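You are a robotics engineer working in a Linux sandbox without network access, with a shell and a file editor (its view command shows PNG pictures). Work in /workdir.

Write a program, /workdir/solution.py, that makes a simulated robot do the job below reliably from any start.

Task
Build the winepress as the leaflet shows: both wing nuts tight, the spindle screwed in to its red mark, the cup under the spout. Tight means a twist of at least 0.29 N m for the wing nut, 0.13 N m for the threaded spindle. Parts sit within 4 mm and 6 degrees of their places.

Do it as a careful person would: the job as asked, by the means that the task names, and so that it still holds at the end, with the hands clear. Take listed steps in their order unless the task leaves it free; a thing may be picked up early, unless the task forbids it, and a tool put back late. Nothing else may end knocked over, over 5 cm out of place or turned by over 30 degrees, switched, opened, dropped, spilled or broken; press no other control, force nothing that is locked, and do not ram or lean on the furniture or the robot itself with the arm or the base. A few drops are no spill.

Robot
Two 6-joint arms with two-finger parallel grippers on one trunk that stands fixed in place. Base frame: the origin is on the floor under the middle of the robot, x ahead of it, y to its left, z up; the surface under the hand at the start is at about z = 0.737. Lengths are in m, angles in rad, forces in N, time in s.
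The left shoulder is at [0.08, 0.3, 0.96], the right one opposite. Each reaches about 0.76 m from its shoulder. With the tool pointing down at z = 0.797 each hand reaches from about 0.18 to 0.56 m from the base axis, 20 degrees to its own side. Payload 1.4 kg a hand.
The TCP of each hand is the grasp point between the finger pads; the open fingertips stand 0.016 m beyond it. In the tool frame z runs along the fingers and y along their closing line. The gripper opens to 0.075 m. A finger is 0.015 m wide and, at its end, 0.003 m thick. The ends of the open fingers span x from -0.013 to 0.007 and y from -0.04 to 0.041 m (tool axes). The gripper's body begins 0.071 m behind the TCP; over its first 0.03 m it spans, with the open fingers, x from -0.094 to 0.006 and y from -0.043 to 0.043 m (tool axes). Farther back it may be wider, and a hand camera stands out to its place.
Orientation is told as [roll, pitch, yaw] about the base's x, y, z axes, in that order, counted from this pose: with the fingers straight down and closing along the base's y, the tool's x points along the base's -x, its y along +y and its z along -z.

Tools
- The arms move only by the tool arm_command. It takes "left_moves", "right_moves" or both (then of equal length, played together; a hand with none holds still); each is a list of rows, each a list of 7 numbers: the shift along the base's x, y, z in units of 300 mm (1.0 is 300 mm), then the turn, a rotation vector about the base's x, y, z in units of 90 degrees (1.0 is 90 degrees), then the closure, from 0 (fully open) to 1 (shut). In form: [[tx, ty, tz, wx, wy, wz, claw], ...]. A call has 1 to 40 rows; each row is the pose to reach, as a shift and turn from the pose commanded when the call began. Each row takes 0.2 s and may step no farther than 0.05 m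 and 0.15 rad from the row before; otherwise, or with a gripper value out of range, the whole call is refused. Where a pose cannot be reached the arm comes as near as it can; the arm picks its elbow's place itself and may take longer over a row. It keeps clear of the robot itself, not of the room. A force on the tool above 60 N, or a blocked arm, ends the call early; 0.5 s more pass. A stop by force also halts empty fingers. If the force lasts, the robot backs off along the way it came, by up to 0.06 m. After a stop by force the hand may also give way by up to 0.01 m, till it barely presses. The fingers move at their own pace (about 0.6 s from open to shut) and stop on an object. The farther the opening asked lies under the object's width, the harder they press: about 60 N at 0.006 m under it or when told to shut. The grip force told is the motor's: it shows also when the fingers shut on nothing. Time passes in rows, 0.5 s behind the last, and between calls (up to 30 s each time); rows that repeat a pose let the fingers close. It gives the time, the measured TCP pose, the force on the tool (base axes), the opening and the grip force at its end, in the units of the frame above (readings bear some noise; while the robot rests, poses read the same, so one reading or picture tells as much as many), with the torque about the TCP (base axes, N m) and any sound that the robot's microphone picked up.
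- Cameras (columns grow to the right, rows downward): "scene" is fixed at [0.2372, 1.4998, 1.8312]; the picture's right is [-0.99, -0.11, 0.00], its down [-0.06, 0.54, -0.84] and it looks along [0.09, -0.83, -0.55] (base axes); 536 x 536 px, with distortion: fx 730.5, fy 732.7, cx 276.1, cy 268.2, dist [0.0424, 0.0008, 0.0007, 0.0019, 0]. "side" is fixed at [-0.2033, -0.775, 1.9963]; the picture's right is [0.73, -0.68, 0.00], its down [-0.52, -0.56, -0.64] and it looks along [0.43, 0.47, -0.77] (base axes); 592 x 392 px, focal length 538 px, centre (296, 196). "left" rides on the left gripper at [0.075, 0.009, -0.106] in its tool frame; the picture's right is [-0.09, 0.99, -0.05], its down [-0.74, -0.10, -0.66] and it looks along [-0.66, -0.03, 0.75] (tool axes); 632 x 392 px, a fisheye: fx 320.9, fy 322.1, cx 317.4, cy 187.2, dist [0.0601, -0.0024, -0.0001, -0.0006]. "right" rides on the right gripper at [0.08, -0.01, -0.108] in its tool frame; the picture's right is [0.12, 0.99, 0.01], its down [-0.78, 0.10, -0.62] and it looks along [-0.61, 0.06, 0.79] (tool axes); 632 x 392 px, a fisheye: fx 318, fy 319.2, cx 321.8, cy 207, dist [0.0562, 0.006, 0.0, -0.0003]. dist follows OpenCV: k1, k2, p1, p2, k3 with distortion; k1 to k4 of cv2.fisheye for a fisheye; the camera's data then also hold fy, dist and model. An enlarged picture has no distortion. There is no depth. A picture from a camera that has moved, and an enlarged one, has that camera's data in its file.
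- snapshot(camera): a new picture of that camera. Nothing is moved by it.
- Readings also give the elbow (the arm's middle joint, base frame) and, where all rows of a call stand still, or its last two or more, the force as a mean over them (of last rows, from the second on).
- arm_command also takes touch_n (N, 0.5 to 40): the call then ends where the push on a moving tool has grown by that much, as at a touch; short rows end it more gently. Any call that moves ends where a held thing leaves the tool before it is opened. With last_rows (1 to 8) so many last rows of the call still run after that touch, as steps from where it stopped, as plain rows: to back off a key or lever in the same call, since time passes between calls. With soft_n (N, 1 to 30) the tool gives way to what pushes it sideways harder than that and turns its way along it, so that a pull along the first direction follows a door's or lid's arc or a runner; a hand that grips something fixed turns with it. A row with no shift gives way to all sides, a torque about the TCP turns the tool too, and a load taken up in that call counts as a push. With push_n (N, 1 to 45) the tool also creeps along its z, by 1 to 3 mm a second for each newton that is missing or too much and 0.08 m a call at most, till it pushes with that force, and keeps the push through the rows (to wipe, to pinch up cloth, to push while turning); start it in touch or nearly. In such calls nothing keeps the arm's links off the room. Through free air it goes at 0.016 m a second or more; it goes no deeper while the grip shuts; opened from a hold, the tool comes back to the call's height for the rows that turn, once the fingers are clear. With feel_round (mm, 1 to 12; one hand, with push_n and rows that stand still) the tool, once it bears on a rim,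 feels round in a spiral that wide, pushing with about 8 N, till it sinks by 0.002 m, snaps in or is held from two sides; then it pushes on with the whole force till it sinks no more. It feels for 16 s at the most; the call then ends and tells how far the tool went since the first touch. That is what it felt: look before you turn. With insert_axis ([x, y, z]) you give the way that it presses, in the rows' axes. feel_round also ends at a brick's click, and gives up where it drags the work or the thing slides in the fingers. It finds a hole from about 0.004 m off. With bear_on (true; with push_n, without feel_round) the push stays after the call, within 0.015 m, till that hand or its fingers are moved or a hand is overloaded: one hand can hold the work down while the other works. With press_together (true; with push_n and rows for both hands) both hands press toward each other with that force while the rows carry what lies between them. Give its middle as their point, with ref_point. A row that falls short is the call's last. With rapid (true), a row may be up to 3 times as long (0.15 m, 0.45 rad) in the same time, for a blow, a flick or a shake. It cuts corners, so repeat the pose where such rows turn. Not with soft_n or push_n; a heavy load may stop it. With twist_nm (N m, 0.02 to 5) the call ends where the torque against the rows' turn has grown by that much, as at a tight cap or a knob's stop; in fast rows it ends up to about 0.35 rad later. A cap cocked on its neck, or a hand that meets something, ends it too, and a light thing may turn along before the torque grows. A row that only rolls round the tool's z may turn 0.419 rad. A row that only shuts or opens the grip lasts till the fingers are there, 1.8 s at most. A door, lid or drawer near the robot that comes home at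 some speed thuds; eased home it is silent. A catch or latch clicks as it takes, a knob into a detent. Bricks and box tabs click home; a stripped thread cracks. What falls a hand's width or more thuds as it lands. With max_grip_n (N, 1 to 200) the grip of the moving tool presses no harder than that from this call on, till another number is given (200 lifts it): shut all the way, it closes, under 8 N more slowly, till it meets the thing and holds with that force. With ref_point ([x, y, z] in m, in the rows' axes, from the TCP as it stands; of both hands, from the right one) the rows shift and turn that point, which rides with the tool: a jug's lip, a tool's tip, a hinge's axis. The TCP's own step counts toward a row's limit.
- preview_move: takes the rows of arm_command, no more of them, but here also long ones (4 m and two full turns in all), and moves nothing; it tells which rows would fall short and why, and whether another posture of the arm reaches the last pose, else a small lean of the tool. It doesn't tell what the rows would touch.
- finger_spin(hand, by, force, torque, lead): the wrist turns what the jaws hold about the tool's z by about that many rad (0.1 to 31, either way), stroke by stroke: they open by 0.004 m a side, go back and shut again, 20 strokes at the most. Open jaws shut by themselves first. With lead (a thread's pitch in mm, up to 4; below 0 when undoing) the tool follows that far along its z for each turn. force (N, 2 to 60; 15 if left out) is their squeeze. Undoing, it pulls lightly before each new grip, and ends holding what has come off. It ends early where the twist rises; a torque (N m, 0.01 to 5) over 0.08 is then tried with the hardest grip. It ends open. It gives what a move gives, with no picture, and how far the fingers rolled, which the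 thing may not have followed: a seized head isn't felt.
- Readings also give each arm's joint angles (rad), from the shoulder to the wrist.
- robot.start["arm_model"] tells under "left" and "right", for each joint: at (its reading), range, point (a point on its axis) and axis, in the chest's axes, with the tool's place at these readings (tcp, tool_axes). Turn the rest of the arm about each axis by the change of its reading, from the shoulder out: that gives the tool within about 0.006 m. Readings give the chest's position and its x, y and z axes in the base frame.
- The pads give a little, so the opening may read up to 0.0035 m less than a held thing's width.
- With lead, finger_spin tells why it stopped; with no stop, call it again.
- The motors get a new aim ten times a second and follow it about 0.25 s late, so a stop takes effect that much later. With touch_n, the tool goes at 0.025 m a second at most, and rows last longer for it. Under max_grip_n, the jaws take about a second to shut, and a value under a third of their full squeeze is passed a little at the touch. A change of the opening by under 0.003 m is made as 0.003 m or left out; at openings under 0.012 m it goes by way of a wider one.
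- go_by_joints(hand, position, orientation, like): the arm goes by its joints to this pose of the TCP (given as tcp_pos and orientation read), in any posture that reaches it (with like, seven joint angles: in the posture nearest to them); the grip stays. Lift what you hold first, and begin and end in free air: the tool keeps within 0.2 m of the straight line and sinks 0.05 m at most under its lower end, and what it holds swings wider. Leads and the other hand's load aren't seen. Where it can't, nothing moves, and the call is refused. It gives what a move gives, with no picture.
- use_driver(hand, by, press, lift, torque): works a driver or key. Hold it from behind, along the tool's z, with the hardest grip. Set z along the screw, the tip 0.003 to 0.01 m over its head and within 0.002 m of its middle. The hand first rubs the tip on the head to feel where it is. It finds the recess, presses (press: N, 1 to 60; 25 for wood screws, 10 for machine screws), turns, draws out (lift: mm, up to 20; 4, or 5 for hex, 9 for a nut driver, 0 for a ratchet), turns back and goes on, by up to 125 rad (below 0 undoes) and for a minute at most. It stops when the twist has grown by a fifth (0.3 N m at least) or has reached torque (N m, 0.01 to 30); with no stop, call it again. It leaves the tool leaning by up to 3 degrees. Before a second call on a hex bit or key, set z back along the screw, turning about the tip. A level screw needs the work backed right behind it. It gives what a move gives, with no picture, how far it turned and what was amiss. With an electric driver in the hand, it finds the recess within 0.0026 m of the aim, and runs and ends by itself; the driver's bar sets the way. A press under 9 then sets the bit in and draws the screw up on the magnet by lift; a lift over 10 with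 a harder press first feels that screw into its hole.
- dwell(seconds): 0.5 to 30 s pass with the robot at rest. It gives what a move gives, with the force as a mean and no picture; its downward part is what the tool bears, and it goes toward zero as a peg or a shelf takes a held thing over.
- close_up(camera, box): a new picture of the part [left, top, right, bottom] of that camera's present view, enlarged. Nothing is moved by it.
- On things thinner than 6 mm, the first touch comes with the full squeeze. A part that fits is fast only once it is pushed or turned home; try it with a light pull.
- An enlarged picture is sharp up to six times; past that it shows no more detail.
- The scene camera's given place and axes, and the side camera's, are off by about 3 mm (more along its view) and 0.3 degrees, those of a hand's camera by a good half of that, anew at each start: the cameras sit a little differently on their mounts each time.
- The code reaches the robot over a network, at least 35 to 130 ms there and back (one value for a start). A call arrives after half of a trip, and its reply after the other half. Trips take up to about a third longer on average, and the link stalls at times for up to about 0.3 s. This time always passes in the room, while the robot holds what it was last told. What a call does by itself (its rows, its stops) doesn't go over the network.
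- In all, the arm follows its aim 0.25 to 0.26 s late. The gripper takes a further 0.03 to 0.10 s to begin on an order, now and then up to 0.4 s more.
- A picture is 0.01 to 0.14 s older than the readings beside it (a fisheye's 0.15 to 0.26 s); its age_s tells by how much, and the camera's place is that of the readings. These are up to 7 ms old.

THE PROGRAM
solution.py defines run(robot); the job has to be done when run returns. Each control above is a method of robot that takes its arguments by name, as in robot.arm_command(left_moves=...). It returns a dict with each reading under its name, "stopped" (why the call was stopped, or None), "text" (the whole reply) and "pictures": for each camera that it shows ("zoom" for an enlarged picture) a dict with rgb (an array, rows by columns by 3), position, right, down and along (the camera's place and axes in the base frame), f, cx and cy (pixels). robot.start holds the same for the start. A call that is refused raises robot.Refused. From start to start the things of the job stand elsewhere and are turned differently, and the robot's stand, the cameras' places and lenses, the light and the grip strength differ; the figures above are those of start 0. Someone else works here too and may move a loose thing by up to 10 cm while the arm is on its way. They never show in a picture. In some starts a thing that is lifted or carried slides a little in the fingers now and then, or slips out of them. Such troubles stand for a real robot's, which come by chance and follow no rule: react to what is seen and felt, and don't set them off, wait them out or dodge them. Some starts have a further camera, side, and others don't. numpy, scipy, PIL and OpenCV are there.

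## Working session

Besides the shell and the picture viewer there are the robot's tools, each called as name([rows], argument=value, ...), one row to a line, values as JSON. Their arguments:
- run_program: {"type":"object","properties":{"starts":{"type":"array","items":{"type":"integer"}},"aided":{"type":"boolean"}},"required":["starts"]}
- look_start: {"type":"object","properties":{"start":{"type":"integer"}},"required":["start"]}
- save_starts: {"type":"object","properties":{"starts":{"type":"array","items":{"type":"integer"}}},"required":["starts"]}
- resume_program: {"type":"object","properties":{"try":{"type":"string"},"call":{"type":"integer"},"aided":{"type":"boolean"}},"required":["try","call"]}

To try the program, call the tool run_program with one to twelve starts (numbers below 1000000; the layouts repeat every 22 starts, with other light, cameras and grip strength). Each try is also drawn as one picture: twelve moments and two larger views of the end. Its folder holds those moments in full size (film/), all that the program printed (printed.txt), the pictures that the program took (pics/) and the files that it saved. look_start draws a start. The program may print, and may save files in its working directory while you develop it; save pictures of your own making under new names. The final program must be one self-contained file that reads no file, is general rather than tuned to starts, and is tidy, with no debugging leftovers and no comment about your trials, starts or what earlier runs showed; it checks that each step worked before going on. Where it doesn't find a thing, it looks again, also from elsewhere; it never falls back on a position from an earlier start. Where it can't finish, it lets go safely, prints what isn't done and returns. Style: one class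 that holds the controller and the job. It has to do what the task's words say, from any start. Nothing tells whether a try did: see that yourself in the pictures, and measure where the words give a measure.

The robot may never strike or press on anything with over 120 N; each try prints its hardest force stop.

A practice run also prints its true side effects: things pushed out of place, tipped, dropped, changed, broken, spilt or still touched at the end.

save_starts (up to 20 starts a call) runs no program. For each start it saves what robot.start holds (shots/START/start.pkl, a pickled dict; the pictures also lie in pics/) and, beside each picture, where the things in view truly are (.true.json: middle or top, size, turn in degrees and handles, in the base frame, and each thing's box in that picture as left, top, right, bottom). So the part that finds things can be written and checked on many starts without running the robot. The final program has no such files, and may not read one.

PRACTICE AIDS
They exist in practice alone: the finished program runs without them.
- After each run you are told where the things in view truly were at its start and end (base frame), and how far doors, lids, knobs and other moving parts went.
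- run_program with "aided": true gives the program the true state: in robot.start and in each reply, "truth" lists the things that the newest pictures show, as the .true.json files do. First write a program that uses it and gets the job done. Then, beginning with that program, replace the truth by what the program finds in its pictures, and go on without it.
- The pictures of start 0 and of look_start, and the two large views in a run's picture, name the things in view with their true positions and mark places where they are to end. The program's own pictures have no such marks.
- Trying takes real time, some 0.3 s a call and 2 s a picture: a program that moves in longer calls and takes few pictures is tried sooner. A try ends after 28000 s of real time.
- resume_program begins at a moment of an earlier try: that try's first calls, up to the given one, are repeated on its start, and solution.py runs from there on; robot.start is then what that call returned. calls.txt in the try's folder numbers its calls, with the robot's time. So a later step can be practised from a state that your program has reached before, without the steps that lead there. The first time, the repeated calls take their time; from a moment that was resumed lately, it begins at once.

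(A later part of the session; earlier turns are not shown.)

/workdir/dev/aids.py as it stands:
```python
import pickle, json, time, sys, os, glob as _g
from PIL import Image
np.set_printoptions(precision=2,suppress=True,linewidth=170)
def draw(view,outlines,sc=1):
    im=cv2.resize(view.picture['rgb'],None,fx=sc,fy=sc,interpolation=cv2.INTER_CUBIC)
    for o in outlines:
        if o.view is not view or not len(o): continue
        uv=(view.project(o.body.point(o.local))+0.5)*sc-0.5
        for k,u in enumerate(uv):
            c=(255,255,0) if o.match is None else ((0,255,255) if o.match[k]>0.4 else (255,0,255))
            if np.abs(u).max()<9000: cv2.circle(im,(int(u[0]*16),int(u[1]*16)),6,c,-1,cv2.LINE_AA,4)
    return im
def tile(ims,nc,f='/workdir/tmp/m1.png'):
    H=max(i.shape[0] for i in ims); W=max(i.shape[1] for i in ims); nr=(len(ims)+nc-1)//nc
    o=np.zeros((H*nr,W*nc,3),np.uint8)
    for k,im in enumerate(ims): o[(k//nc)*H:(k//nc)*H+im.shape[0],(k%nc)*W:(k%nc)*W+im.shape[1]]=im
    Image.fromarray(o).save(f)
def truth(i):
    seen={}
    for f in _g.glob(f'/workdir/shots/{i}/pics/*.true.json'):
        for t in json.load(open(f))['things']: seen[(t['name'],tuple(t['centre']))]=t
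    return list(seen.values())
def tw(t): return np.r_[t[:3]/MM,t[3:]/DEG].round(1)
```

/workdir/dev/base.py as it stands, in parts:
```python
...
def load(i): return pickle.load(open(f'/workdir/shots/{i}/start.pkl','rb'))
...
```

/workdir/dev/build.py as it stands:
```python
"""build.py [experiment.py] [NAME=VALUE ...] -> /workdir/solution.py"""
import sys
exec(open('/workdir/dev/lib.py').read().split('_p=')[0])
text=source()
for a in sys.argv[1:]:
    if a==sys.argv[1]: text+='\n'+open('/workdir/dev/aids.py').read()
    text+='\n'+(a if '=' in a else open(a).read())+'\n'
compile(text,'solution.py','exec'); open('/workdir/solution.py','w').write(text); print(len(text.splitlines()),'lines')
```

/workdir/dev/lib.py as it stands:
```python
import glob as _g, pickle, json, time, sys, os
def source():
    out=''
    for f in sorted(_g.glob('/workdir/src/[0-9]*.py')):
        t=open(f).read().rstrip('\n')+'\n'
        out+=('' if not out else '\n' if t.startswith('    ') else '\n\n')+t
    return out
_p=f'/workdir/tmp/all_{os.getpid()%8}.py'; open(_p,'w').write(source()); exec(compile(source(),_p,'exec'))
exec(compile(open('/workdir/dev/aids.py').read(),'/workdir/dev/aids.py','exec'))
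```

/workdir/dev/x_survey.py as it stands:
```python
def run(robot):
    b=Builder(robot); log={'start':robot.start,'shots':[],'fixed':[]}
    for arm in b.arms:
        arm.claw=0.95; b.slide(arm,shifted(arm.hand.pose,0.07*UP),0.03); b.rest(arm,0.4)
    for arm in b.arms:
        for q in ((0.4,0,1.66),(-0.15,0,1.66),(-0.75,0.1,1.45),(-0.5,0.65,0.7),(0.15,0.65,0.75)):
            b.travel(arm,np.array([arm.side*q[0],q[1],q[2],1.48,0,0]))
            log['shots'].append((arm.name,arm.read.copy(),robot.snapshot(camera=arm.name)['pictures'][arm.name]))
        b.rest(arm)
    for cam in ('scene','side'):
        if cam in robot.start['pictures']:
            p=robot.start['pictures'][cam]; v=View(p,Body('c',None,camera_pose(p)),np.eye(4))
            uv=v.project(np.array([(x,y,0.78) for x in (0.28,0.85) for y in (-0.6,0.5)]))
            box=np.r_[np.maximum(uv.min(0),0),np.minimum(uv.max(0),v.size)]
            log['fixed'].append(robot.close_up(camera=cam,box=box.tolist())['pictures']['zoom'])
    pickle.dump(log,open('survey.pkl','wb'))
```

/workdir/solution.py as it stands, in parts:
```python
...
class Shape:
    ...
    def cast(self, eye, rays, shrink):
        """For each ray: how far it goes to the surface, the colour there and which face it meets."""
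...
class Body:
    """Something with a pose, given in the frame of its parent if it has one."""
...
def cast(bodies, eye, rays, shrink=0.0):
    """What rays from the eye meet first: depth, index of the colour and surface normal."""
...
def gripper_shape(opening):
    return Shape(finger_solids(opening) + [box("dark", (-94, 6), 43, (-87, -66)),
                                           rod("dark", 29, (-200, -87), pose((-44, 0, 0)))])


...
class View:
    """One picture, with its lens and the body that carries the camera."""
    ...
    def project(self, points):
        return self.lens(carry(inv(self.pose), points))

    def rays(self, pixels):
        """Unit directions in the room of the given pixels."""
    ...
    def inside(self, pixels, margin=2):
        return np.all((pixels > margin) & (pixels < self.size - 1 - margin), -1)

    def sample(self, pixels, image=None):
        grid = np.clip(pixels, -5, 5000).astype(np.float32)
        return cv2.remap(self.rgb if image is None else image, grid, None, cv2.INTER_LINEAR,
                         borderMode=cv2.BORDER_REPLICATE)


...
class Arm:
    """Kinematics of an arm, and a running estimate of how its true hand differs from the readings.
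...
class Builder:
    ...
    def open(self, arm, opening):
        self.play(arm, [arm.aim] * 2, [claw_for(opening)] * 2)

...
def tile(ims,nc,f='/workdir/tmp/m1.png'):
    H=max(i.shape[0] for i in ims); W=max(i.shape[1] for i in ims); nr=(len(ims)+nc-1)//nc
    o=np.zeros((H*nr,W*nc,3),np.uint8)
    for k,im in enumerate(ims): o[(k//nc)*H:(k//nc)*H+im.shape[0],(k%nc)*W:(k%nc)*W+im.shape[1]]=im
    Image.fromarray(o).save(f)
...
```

run_program(starts=[1,2,4,5,6,7,8,9,10,11,12,13])

```text
start 1: the program ran to its end; ended at 33 s after 28 calls; force stops 0; side effects: none; picture: runs/009_start1/film.png
truly, at the start (base frame, m): slotted foot ring middle [0.761, -0.247, 0.752], turned -5.0 degrees; beech stave middle [0.448, 0.393, 0.788], turned 172.0 degrees; beech stave middle [0.441, 0.346, 0.788], turned 172.0 degrees; beech stave middle [0.435, 0.299, 0.788], turned 172.0 degrees; beech stave middle [0.429, 0.253, 0.788], turned 172.0 degrees; beech stave middle [0.422, 0.206, 0.788], turned 172.0 degrees; beech stave middle [0.51, 0.384, 0.788], turned 172.0 degrees; beech stave middle [0.504, 0.338, 0.788], turned -5.0 degrees; beech stave middle [0.497, 0.291, 0.788], turned 172.0 degrees; beech stave middle [0.491, 0.244, 0.788], turned 172.0 degrees; beech stave middle [0.484, 0.197, 0.788], turned -8.0 degrees; grooved top ring middle [0.688, 0.224, 0.751], turned 63.0 degrees; pressing plate middle [0.71, 0.402, 0.774], turned -60.0 degrees; cross beam middle [0.448, -0.161, 0.755], turned 165.0 degrees; juice cup middle [0.381, -0.076, 0.765], turned -20.0 degrees; wing nut middle [0.401, 0.048, 0.75], turned 28.0 degrees
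truly, at the end (base frame, m): slotted foot ring middle [0.761, -0.247, 0.752], turned -5.0 degrees; beech stave middle [0.448, 0.393, 0.788], turned 172.0 degrees; beech stave middle [0.441, 0.346, 0.788], turned 172.0 degrees; beech stave middle [0.435, 0.299, 0.788], turned 172.0 degrees; beech stave middle [0.429, 0.253, 0.788], turned 172.0 degrees; beech stave middle [0.422, 0.206, 0.788], turned 172.0 degrees; beech stave middle [0.51, 0.384, 0.788], turned 172.0 degrees; beech stave middle [0.504, 0.338, 0.788], turned -5.0 degrees; beech stave middle [0.497, 0.291, 0.788], turned 172.0 degrees; beech stave middle [0.491, 0.244, 0.788], turned 172.0 degrees; beech stave middle [0.484, 0.197, 0.788], turned -8.0 degrees; grooved top ring middle [0.688, 0.224, 0.751], turned 63.0 degrees; pressing plate middle [0.71, 0.402, 0.774], turned -60.0 degrees; cross beam middle [0.448, -0.161, 0.755], turned 165.0 degrees; juice cup middle [0.381, -0.076, 0.765], turned -20.0 degrees; wing nut middle [0.401, 0.048, 0.75], turned 28.0 degrees

start 2: the program ran to its end; ended at 33 s after 28 calls; force stops 0; side effects: none; picture: runs/009_start2/film.png
truly, at the start (base frame, m): slotted foot ring middle [0.725, 0.147, 0.746], turned -56.0 degrees; beech stave middle [0.428, 0.334, 0.782], turned 170.0 degrees; beech stave middle [0.42, 0.288, 0.782], turned 171.0 degrees; beech stave middle [0.412, 0.241, 0.782], turned 170.0 degrees; beech stave middle [0.404, 0.195, 0.782], turned 170.0 degrees; beech stave middle [0.396, 0.148, 0.782], turned 170.0 degrees; beech stave middle [0.49, 0.323, 0.782], turned 170.0 degrees; beech stave middle [0.482, 0.277, 0.782], turned 170.0 degrees; beech stave middle [0.474, 0.231, 0.782], turned 170.0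 degrees; beech stave middle [0.466, 0.184, 0.782], turned 170.0 degrees; beech stave middle [0.458, 0.138, 0.782], turned 170.0 degrees; grooved top ring middle [0.727, -0.374, 0.745], turned -147.0 degrees; pressing plate middle [0.631, 0.36, 0.768], turned 77.0 degrees; cross beam middle [0.364, -0.287, 0.749], turned -92.0 degrees; juice cup middle [0.349, -0.032, 0.759], turned -4.0 degrees; wing nut middle [0.39, 0.032, 0.743], turned -119.0 degrees
truly, at the end (base frame, m): slotted foot ring middle [0.725, 0.147, 0.746], turned -56.0 degrees; beech stave middle [0.428, 0.334, 0.782], turned 170.0 degrees; beech stave middle [0.42, 0.288, 0.782], turned 171.0 degrees; beech stave middle [0.412, 0.241, 0.782], turned 170.0 degrees; beech stave middle [0.404, 0.195, 0.782], turned 170.0 degrees; beech stave middle [0.396, 0.148, 0.782], turned 170.0 degrees; beech stave middle [0.49, 0.323, 0.782], turned 170.0 degrees; beech stave middle [0.482, 0.277, 0.782], turned 170.0 degrees; beech stave middle [0.474, 0.231, 0.782], turned 170.0 degrees; beech stave middle [0.466, 0.184, 0.782], turned 170.0 degrees; beech stave middle [0.458, 0.138, 0.782], turned 170.0 degrees; grooved top ring middle [0.727, -0.374, 0.745], turned -147.0 degrees; pressing plate middle [0.631, 0.36, 0.768], turned 77.0 degrees; cross beam middle [0.364, -0.287, 0.749], turned -92.0 degrees; juice cup middle [0.349, -0.032, 0.759], turned -4.0 degrees; wing nut middle [0.39, 0.032, 0.743], turned -119.0 degrees

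start 4: the program ran to its end; ended at 32 s after 28 calls; force stops 0; side effects: none; picture: runs/009_start4/film.png
truly, at the start (base frame, m): slotted foot ring middle [0.787, -0.199, 0.739], turned -124.0 degrees; beech stave middle [0.385, 0.416, 0.773], turned -163.0 degrees; beech stave middle [0.398, 0.373, 0.773], turned -163.0 degrees; beech stave middle [0.411, 0.33, 0.773], turned -163.0 degrees; beech stave middle [0.424, 0.287, 0.773], turned -163.0 degrees; beech stave middle [0.436, 0.244, 0.773], turned -163.0 degrees; beech stave middle [0.442, 0.433, 0.773], turned -163.0 degrees; beech stave middle [0.455, 0.39, 0.773], turned -163.0 degrees; beech stave middle [0.468, 0.347, 0.773], turned -163.0 degrees; beech stave middle [0.481, 0.304, 0.773], turned -163.0 degrees; beech stave middle [0.493, 0.261, 0.773], turned -163.0 degrees; grooved top ring middle [0.629, 0.23, 0.738], turned 114.0 degrees; pressing plate middle [0.605, 0.385, 0.76], turned 154.0 degrees; cross beam middle [0.577, -0.289, 0.742], turned -75.0 degrees; juice cup middle [0.417, -0.222, 0.751], turned -145.0 degrees; wing nut middle [0.596, -0.492, 0.737], turned -138.0 degrees
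truly, at the end (base frame, m): slotted foot ring middle [0.787, -0.199, 0.739], turned -124.0 degrees; beech stave middle [0.385, 0.416, 0.773], turned -163.0 degrees; beech stave middle [0.398, 0.373, 0.773], turned -163.0 degrees; beech stave middle [0.411, 0.33, 0.773], turned -163.0 degrees; beech stave middle [0.424, 0.287, 0.773], turned -163.0 degrees; beech stave middle [0.436, 0.244, 0.773], turned -163.0 degrees; beech stave middle [0.442, 0.433, 0.773], turned -163.0 degrees; beech stave middle [0.455, 0.39, 0.773], turned -163.0 degrees; beech stave middle [0.468, 0.347, 0.773], turned -163.0 degrees; beech stave middle [0.481, 0.304, 0.773], turned -163.0 degrees; beech stave middle [0.493, 0.261, 0.773], turned -163.0 degrees; grooved top ring middle [0.629, 0.23, 0.738], turned 114.0 degrees; pressing plate middle [0.605, 0.385, 0.76], turned 154.0 degrees; cross beam middle [0.577, -0.289, 0.742], turned -75.0 degrees; juice cup middle [0.417, -0.222, 0.751], turned -145.0 degrees; wing nut middle [0.596, -0.492, 0.737], turned -138.0 degrees

start 5: the program ran to its end; ended at 33 s after 28 calls; force stops 0; side effects: none; picture: runs/009_start5/film.png
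truly, at the start (base frame, m): slotted foot ring middle [0.649, 0.254, 0.739], turned 109.0 degrees; beech stave middle [0.438, 0.356, 0.774], turned -166.0 degrees; beech stave middle [0.449, 0.312, 0.774], turned -166.0 degrees; beech stave middle [0.46, 0.268, 0.774], turned -166.0 degrees; beech stave middle [0.471, 0.224, 0.774], turned -166.0 degrees; beech stave middle [0.481, 0.18, 0.774], turned -166.0 degrees; beech stave middle [0.497, 0.371, 0.774], turned -166.0 degrees; beech stave middle [0.508, 0.327, 0.774], turned -166.0 degrees; beech stave middle [0.519, 0.282, 0.774], turned -164.0 degrees; beech stave middle [0.529, 0.238, 0.774], turned -166.0 degrees; beech stave middle [0.54, 0.194, 0.774], turned -166.0 degrees; grooved top ring middle [0.58, -0.244, 0.738], turned 120.0 degrees; pressing plate middle [0.578, 0.479, 0.761], turned -42.0 degrees; cross beam middle [0.613, -0.385, 0.743], turned 18.0 degrees; juice cup middle [0.333, -0.107, 0.752], turned 146.0 degrees; wing nut middle [0.325, 0.063, 0.737], turned -149.0 degrees
truly, at the end (base frame, m): slotted foot ring middle [0.649, 0.254, 0.739], turned 109.0 degrees; beech stave middle [0.438, 0.356, 0.774], turned -166.0 degrees; beech stave middle [0.449, 0.312, 0.774], turned -166.0 degrees; beech stave middle [0.46, 0.268, 0.774], turned -166.0 degrees; beech stave middle [0.471, 0.224, 0.774], turned -166.0 degrees; beech stave middle [0.481, 0.18, 0.774], turned -166.0 degrees; beech stave middle [0.497, 0.371, 0.774], turned -166.0 degrees; beech stave middle [0.508, 0.327, 0.774], turned -166.0 degrees; beech stave middle [0.519, 0.282, 0.774], turned -164.0 degrees; beech stave middle [0.529, 0.238, 0.774], turned -166.0 degrees; beech stave middle [0.54, 0.194, 0.774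], turned -166.0 degrees; grooved top ring middle [0.58, -0.244, 0.738], turned 120.0 degrees; pressing plate middle [0.578, 0.479, 0.761], turned -42.0 degrees; cross beam middle [0.613, -0.385, 0.743], turned 18.0 degrees; juice cup middle [0.333, -0.107, 0.752], turned 146.0 degrees; wing nut middle [0.325, 0.063, 0.737], turned -149.0 degrees

start 6: the program ran to its end; ended at 33 s after 28 calls; force stops 0; side effects: none; picture: runs/009_start6/film.png
truly, at the start (base frame, m): slotted foot ring middle [0.753, -0.347, 0.754], turned 43.0 degrees; beech stave middle [0.412, 0.364, 0.787], turned 173.0 degrees; beech stave middle [0.405, 0.32, 0.787], turned 172.0 degrees; beech stave middle [0.398, 0.276, 0.787], turned 171.0 degrees; beech stave middle [0.392, 0.233, 0.787], turned 173.0 degrees; beech stave middle [0.385, 0.189, 0.787], turned 171.0 degrees; beech stave middle [0.47, 0.355, 0.787], turned 171.0 degrees; beech stave middle [0.463, 0.311, 0.787], turned 171.0 degrees; beech stave middle [0.457, 0.267, 0.787], turned 174.0 degrees; beech stave middle [0.45, 0.224, 0.787], turned 171.0 degrees; beech stave middle [0.443, 0.18, 0.787], turned -6.0 degrees; grooved top ring middle [0.6, 0.183, 0.753], turned 24.0 degrees; pressing plate middle [0.609, 0.421, 0.774], turned -167.0 degrees; cross beam middle [0.553, -0.55, 0.756], turned 115.0 degrees; juice cup middle [0.403, -0.057, 0.765], turned -141.0 degrees; wing nut middle [0.44, -0.271, 0.751], turned 0.0 degrees
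truly, at the end (base frame, m): slotted foot ring middle [0.753, -0.347, 0.754], turned 43.0 degrees; beech stave middle [0.412, 0.364, 0.787], turned 173.0 degrees; beech stave middle [0.405, 0.32, 0.787], turned 172.0 degrees; beech stave middle [0.398, 0.276, 0.787], turned 171.0 degrees; beech stave middle [0.392, 0.233, 0.787], turned 173.0 degrees; beech stave middle [0.385, 0.189, 0.787], turned 171.0 degrees; beech stave middle [0.47, 0.355, 0.787], turned 171.0 degrees; beech stave middle [0.463, 0.311, 0.787], turned 171.0 degrees; beech stave middle [0.457, 0.267, 0.787], turned 174.0 degrees; beech stave middle [0.45, 0.224, 0.787], turned 171.0 degrees; beech stave middle [0.443, 0.18, 0.787], turned -6.0 degrees; grooved top ring middle [0.6, 0.183, 0.753], turned 24.0 degrees; pressing plate middle [0.609, 0.421, 0.774], turned -167.0 degrees; cross beam middle [0.553, -0.55, 0.756], turned 115.0 degrees; juice cup middle [0.403, -0.057, 0.765], turned -141.0 degrees; wing nut middle [0.44, -0.271, 0.751], turned 0.0 degrees

start 7: the program ran to its end; ended at 34 s after 28 calls; force stops 0; side effects: none; picture: runs/009_start7/film.png
truly, at the start (base frame, m): slotted foot ring middle [0.698, -0.131, 0.752], turned 116.0 degrees; beech stave middle [0.378, 0.499, 0.786], turned -171.0 degrees; beech stave middle [0.385, 0.454, 0.786], turned -171.0 degrees; beech stave middle [0.392, 0.41, 0.786], turned -171.0 degrees; beech stave middle [0.399, 0.365, 0.786], turned -171.0 degrees; beech stave middle [0.407, 0.321, 0.786], turned -171.0 degrees; beech stave middle [0.437, 0.508, 0.786], turned -171.0 degrees; beech stave middle [0.445, 0.464, 0.786], turned -171.0 degrees; beech stave middle [0.452, 0.419, 0.786], turned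 -171.0 degrees; beech stave middle [0.459, 0.375, 0.786], turned -171.0 degrees; beech stave middle [0.466, 0.33, 0.786], turned -171.0 degrees; grooved top ring middle [0.65, 0.408, 0.751], turned 103.0 degrees; pressing plate middle [0.417, 0.664, 0.773], turned -32.0 degrees; cross beam middle [0.486, -0.137, 0.755], turned 80.0 degrees; juice cup middle [0.369, 0.053, 0.764], turned -137.0 degrees; wing nut middle [0.399, -0.24, 0.75], turned -24.0 degrees
truly, at the end (base frame, m): slotted foot ring middle [0.698, -0.131, 0.752], turned 116.0 degrees; beech stave middle [0.378, 0.499, 0.786], turned -171.0 degrees; beech stave middle [0.385, 0.454, 0.786], turned -171.0 degrees; beech stave middle [0.392, 0.41, 0.786], turned -171.0 degrees; beech stave middle [0.399, 0.365, 0.786], turned -171.0 degrees; beech stave middle [0.407, 0.321, 0.786], turned -171.0 degrees; beech stave middle [0.437, 0.508, 0.786], turned -171.0 degrees; beech stave middle [0.445, 0.464, 0.786], turned -171.0 degrees; beech stave middle [0.452, 0.419, 0.786], turned -171.0 degrees; beech stave middle [0.459, 0.375, 0.786], turned -171.0 degrees; beech stave middle [0.466, 0.33, 0.786], turned -171.0 degrees; grooved top ring middle [0.65, 0.408, 0.751], turned 103.0 degrees; pressing plate middle [0.417, 0.664, 0.773], turned -32.0 degrees; cross beam middle [0.486, -0.137, 0.755], turned 80.0 degrees; juice cup middle [0.369, 0.053, 0.764], turned -137.0 degrees; wing nut middle [0.399, -0.24, 0.75], turned -24.0 degrees

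start 8: the program ran to its end; ended at 32 s after 28 calls; force stops 0; side effects: none; picture: runs/009_start8/film.png
truly, at the start (base frame, m): slotted foot ring middle [0.75, -0.341, 0.743], turned 86.0 degrees; beech stave middle [0.405, 0.436, 0.78], turned 177.0 degrees; beech stave middle [0.403, 0.388, 0.78], turned 177.0 degrees; beech stave middle [0.401, 0.34, 0.78], turned 177.0 degrees; beech stave middle [0.399, 0.292, 0.78], turned 177.0 degrees; beech stave middle [0.396, 0.244, 0.78], turned 178.0 degrees; beech stave middle [0.469, 0.433, 0.78], turned 177.0 degrees; beech stave middle [0.467, 0.385, 0.78], turned 177.0 degrees; beech stave middle [0.465, 0.337, 0.78], turned 177.0 degrees; beech stave middle [0.463, 0.289, 0.78], turned 177.0 degrees; beech stave middle [0.46, 0.241, 0.78], turned 177.0 degrees; grooved top ring middle [0.719, 0.282, 0.742], turned -173.0 degrees; pressing plate middle [0.598, 0.447, 0.765], turned 42.0 degrees; cross beam middle [0.528, -0.212, 0.746], turned -176.0 degrees; juice cup middle [0.387, 0.021, 0.756], turned 98.0 degrees; wing nut middle [0.466, -0.47, 0.74], turned -131.0 degrees
truly, at the end (base frame, m): slotted foot ring middle [0.75, -0.341, 0.743], turned 86.0 degrees; beech stave middle [0.405, 0.436, 0.78], turned 177.0 degrees; beech stave middle [0.403, 0.388, 0.78], turned 177.0 degrees; beech stave middle [0.401, 0.34, 0.78], turned 177.0 degrees; beech stave middle [0.399, 0.292, 0.78], turned 177.0 degrees; beech stave middle [0.396, 0.244, 0.78], turned 178.0 degrees; beech stave middle [0.469, 0.433, 0.78], turned 177.0 degrees; beech stave middle [0.467, 0.385, 0.78], turned 177.0 degrees; beech stave middle [0.465, 0.337, 0.78], turned 177.0 degrees; beech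 stave middle [0.463, 0.289, 0.78], turned 177.0 degrees; beech stave middle [0.46, 0.241, 0.78], turned 177.0 degrees; grooved top ring middle [0.719, 0.282, 0.742], turned -173.0 degrees; pressing plate middle [0.598, 0.447, 0.765], turned 42.0 degrees; cross beam middle [0.528, -0.212, 0.746], turned -176.0 degrees; juice cup middle [0.387, 0.021, 0.756], turned 98.0 degrees; wing nut middle [0.466, -0.47, 0.74], turned -131.0 degrees

start 9: the program ran to its end; ended at 32 s after 28 calls; force stops 0; side effects: none; picture: runs/009_start9/film.png
truly, at the start (base frame, m): slotted foot ring middle [0.784, -0.178, 0.744], turned -37.0 degrees; beech stave middle [0.338, 0.362, 0.78], turned -165.0 degrees; beech stave middle [0.351, 0.317, 0.78], turned -165.0 degrees; beech stave middle [0.363, 0.272, 0.78], turned -165.0 degrees; beech stave middle [0.376, 0.226, 0.78], turned -165.0 degrees; beech stave middle [0.388, 0.181, 0.78], turned -165.0 degrees; beech stave middle [0.399, 0.379, 0.78], turned -165.0 degrees; beech stave middle [0.411, 0.334, 0.78], turned -165.0 degrees; beech stave middle [0.424, 0.288, 0.78], turned -165.0 degrees; beech stave middle [0.436, 0.243, 0.78], turned -165.0 degrees; beech stave middle [0.449, 0.197, 0.78], turned -165.0 degrees; grooved top ring middle [0.592, 0.224, 0.743], turned -37.0 degrees; pressing plate middle [0.557, 0.5, 0.766], turned -169.0 degrees; cross beam middle [0.497, -0.299, 0.747], turned -91.0 degrees; juice cup middle [0.349, 0.04, 0.756], turned -99.0 degrees; wing nut middle [0.384, -0.104, 0.741], turned 33.0 degrees
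truly, at the end (base frame, m): slotted foot ring middle [0.784, -0.178, 0.744], turned -37.0 degrees; beech stave middle [0.338, 0.362, 0.78], turned -165.0 degrees; beech stave middle [0.351, 0.317, 0.78], turned -165.0 degrees; beech stave middle [0.363, 0.272, 0.78], turned -165.0 degrees; beech stave middle [0.376, 0.226, 0.78], turned -165.0 degrees; beech stave middle [0.388, 0.181, 0.78], turned -165.0 degrees; beech stave middle [0.399, 0.379, 0.78], turned -165.0 degrees; beech stave middle [0.411, 0.334, 0.78], turned -165.0 degrees; beech stave middle [0.424, 0.288, 0.78], turned -165.0 degrees; beech stave middle [0.436, 0.243, 0.78], turned -165.0 degrees; beech stave middle [0.449, 0.197, 0.78], turned -165.0 degrees; grooved top ring middle [0.592, 0.224, 0.743], turned -37.0 degrees; pressing plate middle [0.557, 0.5, 0.766], turned -169.0 degrees; cross beam middle [0.497, -0.299, 0.747], turned -91.0 degrees; juice cup middle [0.349, 0.04, 0.756], turned -99.0 degrees; wing nut middle [0.384, -0.104, 0.741], turned 33.0 degrees

start 10: the program ran to its end; ended at 32 s after 28 calls; force stops 0; side effects: none; picture: runs/009_start10/film.png
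truly, at the start (base frame, m): slotted foot ring middle [0.756, 0.197, 0.739], turned 0.0 degrees; beech stave middle [0.43, 0.362, 0.774], turned 21.0 degrees; beech stave middle [0.447, 0.321, 0.774], turned -157.0 degrees; beech stave middle [0.464, 0.28, 0.774], turned -157.0 degrees; beech stave middle [0.481, 0.239, 0.774], turned 21.0 degrees; beech stave middle [0.498, 0.198, 0.774], turned -157.0 degrees; beech stave middle [0.485, 0.385, 0.774], turned -157.0 degrees; beech stave middle [0.502, 0.344, 0.774], turned -157.0 degrees; beech stave middle [0.519, 0.303, 0.774], turned -157.0 degrees; beech stave middle [0.536, 0.262, 0.774], turned -157.0 degrees; beech stave middle [0.553, 0.221, 0.774], turned -157.0 degrees; grooved top ring middle [0.733, -0.255, 0.738], turned 28.0 degrees; pressing plate middle [0.734, 0.393, 0.76], turned 23.0 degrees; cross beam middle [0.572, -0.258, 0.742], turned -91.0 degrees; juice cup middle [0.464, -0.168, 0.751], turned 95.0 degrees; wing nut middle [0.527, -0.463, 0.738], turned 28.0 degrees
truly, at the end (base frame, m): slotted foot ring middle [0.756, 0.197, 0.739], turned 0.0 degrees; beech stave middle [0.43, 0.362, 0.774], turned 21.0 degrees; beech stave middle [0.447, 0.321, 0.774], turned -157.0 degrees; beech stave middle [0.464, 0.28, 0.774], turned -157.0 degrees; beech stave middle [0.481, 0.239, 0.774], turned 21.0 degrees; beech stave middle [0.498, 0.198, 0.774], turned -157.0 degrees; beech stave middle [0.485, 0.385, 0.774], turned -157.0 degrees; beech stave middle [0.502, 0.344, 0.774], turned -157.0 degrees; beech stave middle [0.519, 0.303, 0.774], turned -157.0 degrees; beech stave middle [0.536, 0.262, 0.774], turned -157.0 degrees; beech stave middle [0.553, 0.221, 0.774], turned -157.0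 degrees; grooved top ring middle [0.733, -0.255, 0.738], turned 28.0 degrees; pressing plate middle [0.734, 0.393, 0.76], turned 23.0 degrees; cross beam middle [0.572, -0.258, 0.742], turned -91.0 degrees; juice cup middle [0.464, -0.168, 0.751], turned 95.0 degrees; wing nut middle [0.527, -0.463, 0.738], turned 28.0 degrees

start 11: the program ran to its end; ended at 31 s after 28 calls; force stops 0; side effects: none; picture: runs/009_start11/film.png
truly, at the start (base frame, m): slotted foot ring middle [0.686, -0.266, 0.756], turned 14.0 degrees; beech stave middle [0.329, 0.3, 0.79], turned -174.0 degrees; beech stave middle [0.334, 0.256, 0.79], turned -174.0 degrees; beech stave middle [0.338, 0.211, 0.79], turned 6.0 degrees; beech stave middle [0.343, 0.167, 0.79], turned -174.0 degrees; beech stave middle [0.348, 0.123, 0.79], turned -174.0 degrees; beech stave middle [0.388, 0.306, 0.79], turned -174.0 degrees; beech stave middle [0.393, 0.262, 0.79], turned -174.0 degrees; beech stave middle [0.397, 0.217, 0.79], turned -174.0 degrees; beech stave middle [0.402, 0.173, 0.79], turned -174.0 degrees; beech stave middle [0.406, 0.129, 0.79], turned -174.0 degrees; grooved top ring middle [0.587, 0.188, 0.755], turned -30.0 degrees; pressing plate middle [0.513, 0.397, 0.776], turned -95.0 degrees; cross beam middle [0.611, -0.477, 0.759], turned -166.0 degrees; juice cup middle [0.317, -0.001, 0.768], turned 72.0 degrees; wing nut middle [0.348, -0.109, 0.753], turned -83.0 degrees
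truly, at the end (base frame, m): slotted foot ring middle [0.686, -0.266, 0.756], turned 14.0 degrees; beech stave middle [0.329, 0.3, 0.79], turned -174.0 degrees; beech stave middle [0.334, 0.256, 0.79], turned -174.0 degrees; beech stave middle [0.338, 0.211, 0.79], turned 6.0 degrees; beech stave middle [0.343, 0.167, 0.79], turned -174.0 degrees; beech stave middle [0.348, 0.123, 0.79], turned -174.0 degrees; beech stave middle [0.388, 0.306, 0.79], turned -174.0 degrees; beech stave middle [0.393, 0.262, 0.79], turned -174.0 degrees; beech stave middle [0.397, 0.217, 0.79], turned -174.0 degrees; beech stave middle [0.402, 0.173, 0.79], turned -174.0 degrees; beech stave middle [0.406, 0.129, 0.79], turned -174.0 degrees; grooved top ring middle [0.587, 0.188, 0.755], turned -30.0 degrees; pressing plate middle [0.513, 0.397, 0.776], turned -95.0 degrees; cross beam middle [0.611, -0.477, 0.759], turned -166.0 degrees; juice cup middle [0.317, -0.001, 0.768], turned 72.0 degrees; wing nut middle [0.348, -0.109, 0.753], turned -83.0 degrees

start 12: the program ran to its end; ended at 31 s after 28 calls; force stops 0; side effects: none; picture: runs/009_start12/film.png
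truly, at the start (base frame, m): slotted foot ring middle [0.525, 0.188, 0.754], turned 144.0 degrees; beech stave middle [0.287, 0.385, 0.788], turned -15.0 degrees; beech stave middle [0.275, 0.343, 0.788], turned 163.0 degrees; beech stave middle [0.262, 0.301, 0.788], turned 163.0 degrees; beech stave middle [0.25, 0.259, 0.788], turned 163.0 degrees; beech stave middle [0.237, 0.217, 0.788], turned 163.0 degrees; beech stave middle [0.344, 0.369, 0.788], turned 163.0 degrees; beech stave middle [0.331, 0.326, 0.788], turned 166.0 degrees; beech stave middle [0.319, 0.284, 0.788], turned 163.0 degrees; beech stave middle [0.306, 0.242, 0.788], turned 163.0 degrees; beech stave middle [0.294, 0.2, 0.788], turned 163.0 degrees; grooved top ring middle [0.655, -0.172, 0.753], turned -92.0 degrees; pressing plate middle [0.483, 0.38, 0.775], turned -4.0 degrees; cross beam middle [0.429, -0.283, 0.757], turned -53.0 degrees; juice cup middle [0.275, -0.17, 0.766], turned -134.0 degrees; wing nut middle [0.247, -0.393, 0.753], turned 88.0 degrees
truly, at the end (base frame, m): slotted foot ring middle [0.525, 0.188, 0.754], turned 144.0 degrees; beech stave middle [0.287, 0.385, 0.788], turned -15.0 degrees; beech stave middle [0.275, 0.343, 0.788], turned 163.0 degrees; beech stave middle [0.262, 0.301, 0.788], turned 163.0 degrees; beech stave middle [0.25, 0.259, 0.788], turned 163.0 degrees; beech stave middle [0.237, 0.217, 0.788], turned 163.0 degrees; beech stave middle [0.344, 0.369, 0.788], turned 163.0 degrees; beech stave middle [0.331, 0.326, 0.788], turned 166.0 degrees; beech stave middle [0.319, 0.284, 0.788], turned 163.0 degrees; beech stave middle [0.306, 0.242, 0.788], turned 163.0 degrees; beech stave middle [0.294, 0.2, 0.788], turned 163.0 degrees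; grooved top ring middle [0.655, -0.172, 0.753], turned -92.0 degrees; pressing plate middle [0.483, 0.38, 0.775], turned -4.0 degrees; cross beam middle [0.429, -0.283, 0.757], turned -53.0 degrees; juice cup middle [0.275, -0.17, 0.766], turned -134.0 degrees; wing nut middle [0.247, -0.393, 0.753], turned 88.0 degrees

start 13: the program ran to its end; ended at 33 s after 28 calls; force stops 0; side effects: none; picture: runs/009_start13/film.png
truly, at the start (base frame, m): slotted foot ring middle [0.658, -0.249, 0.75], turned 41.0 degrees; beech stave middle [0.344, 0.292, 0.783], turned -180.0 degrees; beech stave middle [0.344, 0.248, 0.783], turned -180.0 degrees; beech stave middle [0.344, 0.204, 0.783], turned -180.0 degrees; beech stave middle [0.345, 0.161, 0.783], turned -180.0 degrees; beech stave middle [0.345, 0.117, 0.783], turned -180.0 degrees; beech stave middle [0.402, 0.292, 0.783], turned -180.0 degrees; beech stave middle [0.402, 0.248, 0.783], turned -180.0 degrees; beech stave middle [0.403, 0.205, 0.783], turned -180.0 degrees; beech stave middle [0.403, 0.161, 0.783], turned -3.0 degrees; beech stave middle [0.403, 0.117, 0.783], turned -180.0 degrees; grooved top ring middle [0.592, 0.184, 0.749], turned -30.0 degrees; pressing plate middle [0.546, 0.364, 0.77], turned 73.0 degrees; cross beam middle [0.459, -0.326, 0.753], turned -115.0 degrees; juice cup middle [0.3, -0.005, 0.762], turned -94.0 degrees; wing nut middle [0.313, -0.228, 0.748], turned -15.0 degrees
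truly, at the end (base frame, m): slotted foot ring middle [0.658, -0.249, 0.75], turned 41.0 degrees; beech stave middle [0.344, 0.292, 0.783], turned -180.0 degrees; beech stave middle [0.344, 0.248, 0.783], turned -180.0 degrees; beech stave middle [0.344, 0.204, 0.783], turned -180.0 degrees; beech stave middle [0.345, 0.161, 0.783], turned -180.0 degrees; beech stave middle [0.345, 0.117, 0.783], turned -180.0 degrees; beech stave middle [0.402, 0.292, 0.783], turned -180.0 degrees; beech stave middle [0.402, 0.248, 0.783], turned -180.0 degrees; beech stave middle [0.403, 0.205, 0.783], turned -180.0 degrees; beech stave middle [0.403, 0.161, 0.783], turned -3.0 degrees; beech stave middle [0.403, 0.117, 0.783], turned -180.0 degrees; grooved top ring middle [0.592, 0.184, 0.749], turned -30.0 degrees; pressing plate middle [0.546, 0.364, 0.77], turned 73.0 degrees; cross beam middle [0.459, -0.326, 0.753], turned -115.0 degrees; juice cup middle [0.3, -0.005, 0.762], turned -94.0 degrees; wing nut middle [0.313, -0.228, 0.748], turned -15.0 degrees
```

```bash
cd /workdir && ls -la --time-style=full-iso runs/009*/survey.pkl | cut -c 35-
```

```text
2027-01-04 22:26:10.124573510 +0000 runs/009_start1/survey.pkl
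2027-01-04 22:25:35.351779819 +0000 runs/009_start10/survey.pkl
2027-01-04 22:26:42.012533925 +0000 runs/009_start11/survey.pkl
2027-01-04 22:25:32.996531014 +0000 runs/009_start12/survey.pkl
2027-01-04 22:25:35.480531118 +0000 runs/009_start13/survey.pkl
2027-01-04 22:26:08.608532516 +0000 runs/009_start2/survey.pkl
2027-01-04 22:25:33.852531050 +0000 runs/009_start4/survey.pkl
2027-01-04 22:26:38.180533763 +0000 runs/009_start5/survey.pkl
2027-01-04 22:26:43.012533967 +0000 runs/009_start6/survey.pkl
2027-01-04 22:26:39.200533806 +0000 runs/009_start7/survey.pkl
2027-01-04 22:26:10.404532591 +0000 runs/009_start8/survey.pkl
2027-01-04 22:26:04.764532354 +0000 runs/009_start9/survey.pkl
```

```bash
cd /workdir
cat > dev/t1.py <<'EOF'
exec(open('/workdir/dev/lib.py').read())
ims=[]
for i in (0,1,6,7,9,12):
    log=pickle.load(open(sorted(_g.glob(f'/workdir/runs/*_start{i}/survey.pkl'))[-1],'rb'))
    arms={n:Arm(n,log['start']) for n in ('left','right')}
    X,Y=np.meshgrid(np.arange(0.15,1.0,0.0025),np.arange(-0.85,0.85,0.0025),indexing='ij'); P=np.stack([X,Y,0*X+0.747],-1)
    acc=0;W=0
    for n,read,p in log['shots']:
        h=Body('h',gripper_shape(4),read); v=View(p,h,arms[n].mount)
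        px=np.stack(np.meshgrid(np.arange(0,632,4.),np.arange(0,392,4.)),-1)+1.5
        r=v.rays(px.reshape(-1,2)); d=cast([h],v.eye,r)[0].reshape(px.shape[:2])
        free=cv2.resize(cv2.erode(np.isinf(d).astype(np.float32),np.ones((5,5))),(632,392))
        uv=v.project(P); w=v.sample(uv,free)*v.inside(uv)/norm(P-v.eye,axis=-1)**4
        acc=acc+v.sample(uv)*w[...,None]; W=W+w
    ims.append((acc/(W[...,None]+1e-6)).astype(np.uint8)[::-1,::-1])
ims.append((v.rgb*(0.5+0.5*free[...,None])+40*(1-free[...,None])).astype(np.uint8)[50:])
tile(ims,2)
EOF
python3 dev/t1.py
```

```text
(no output)
```

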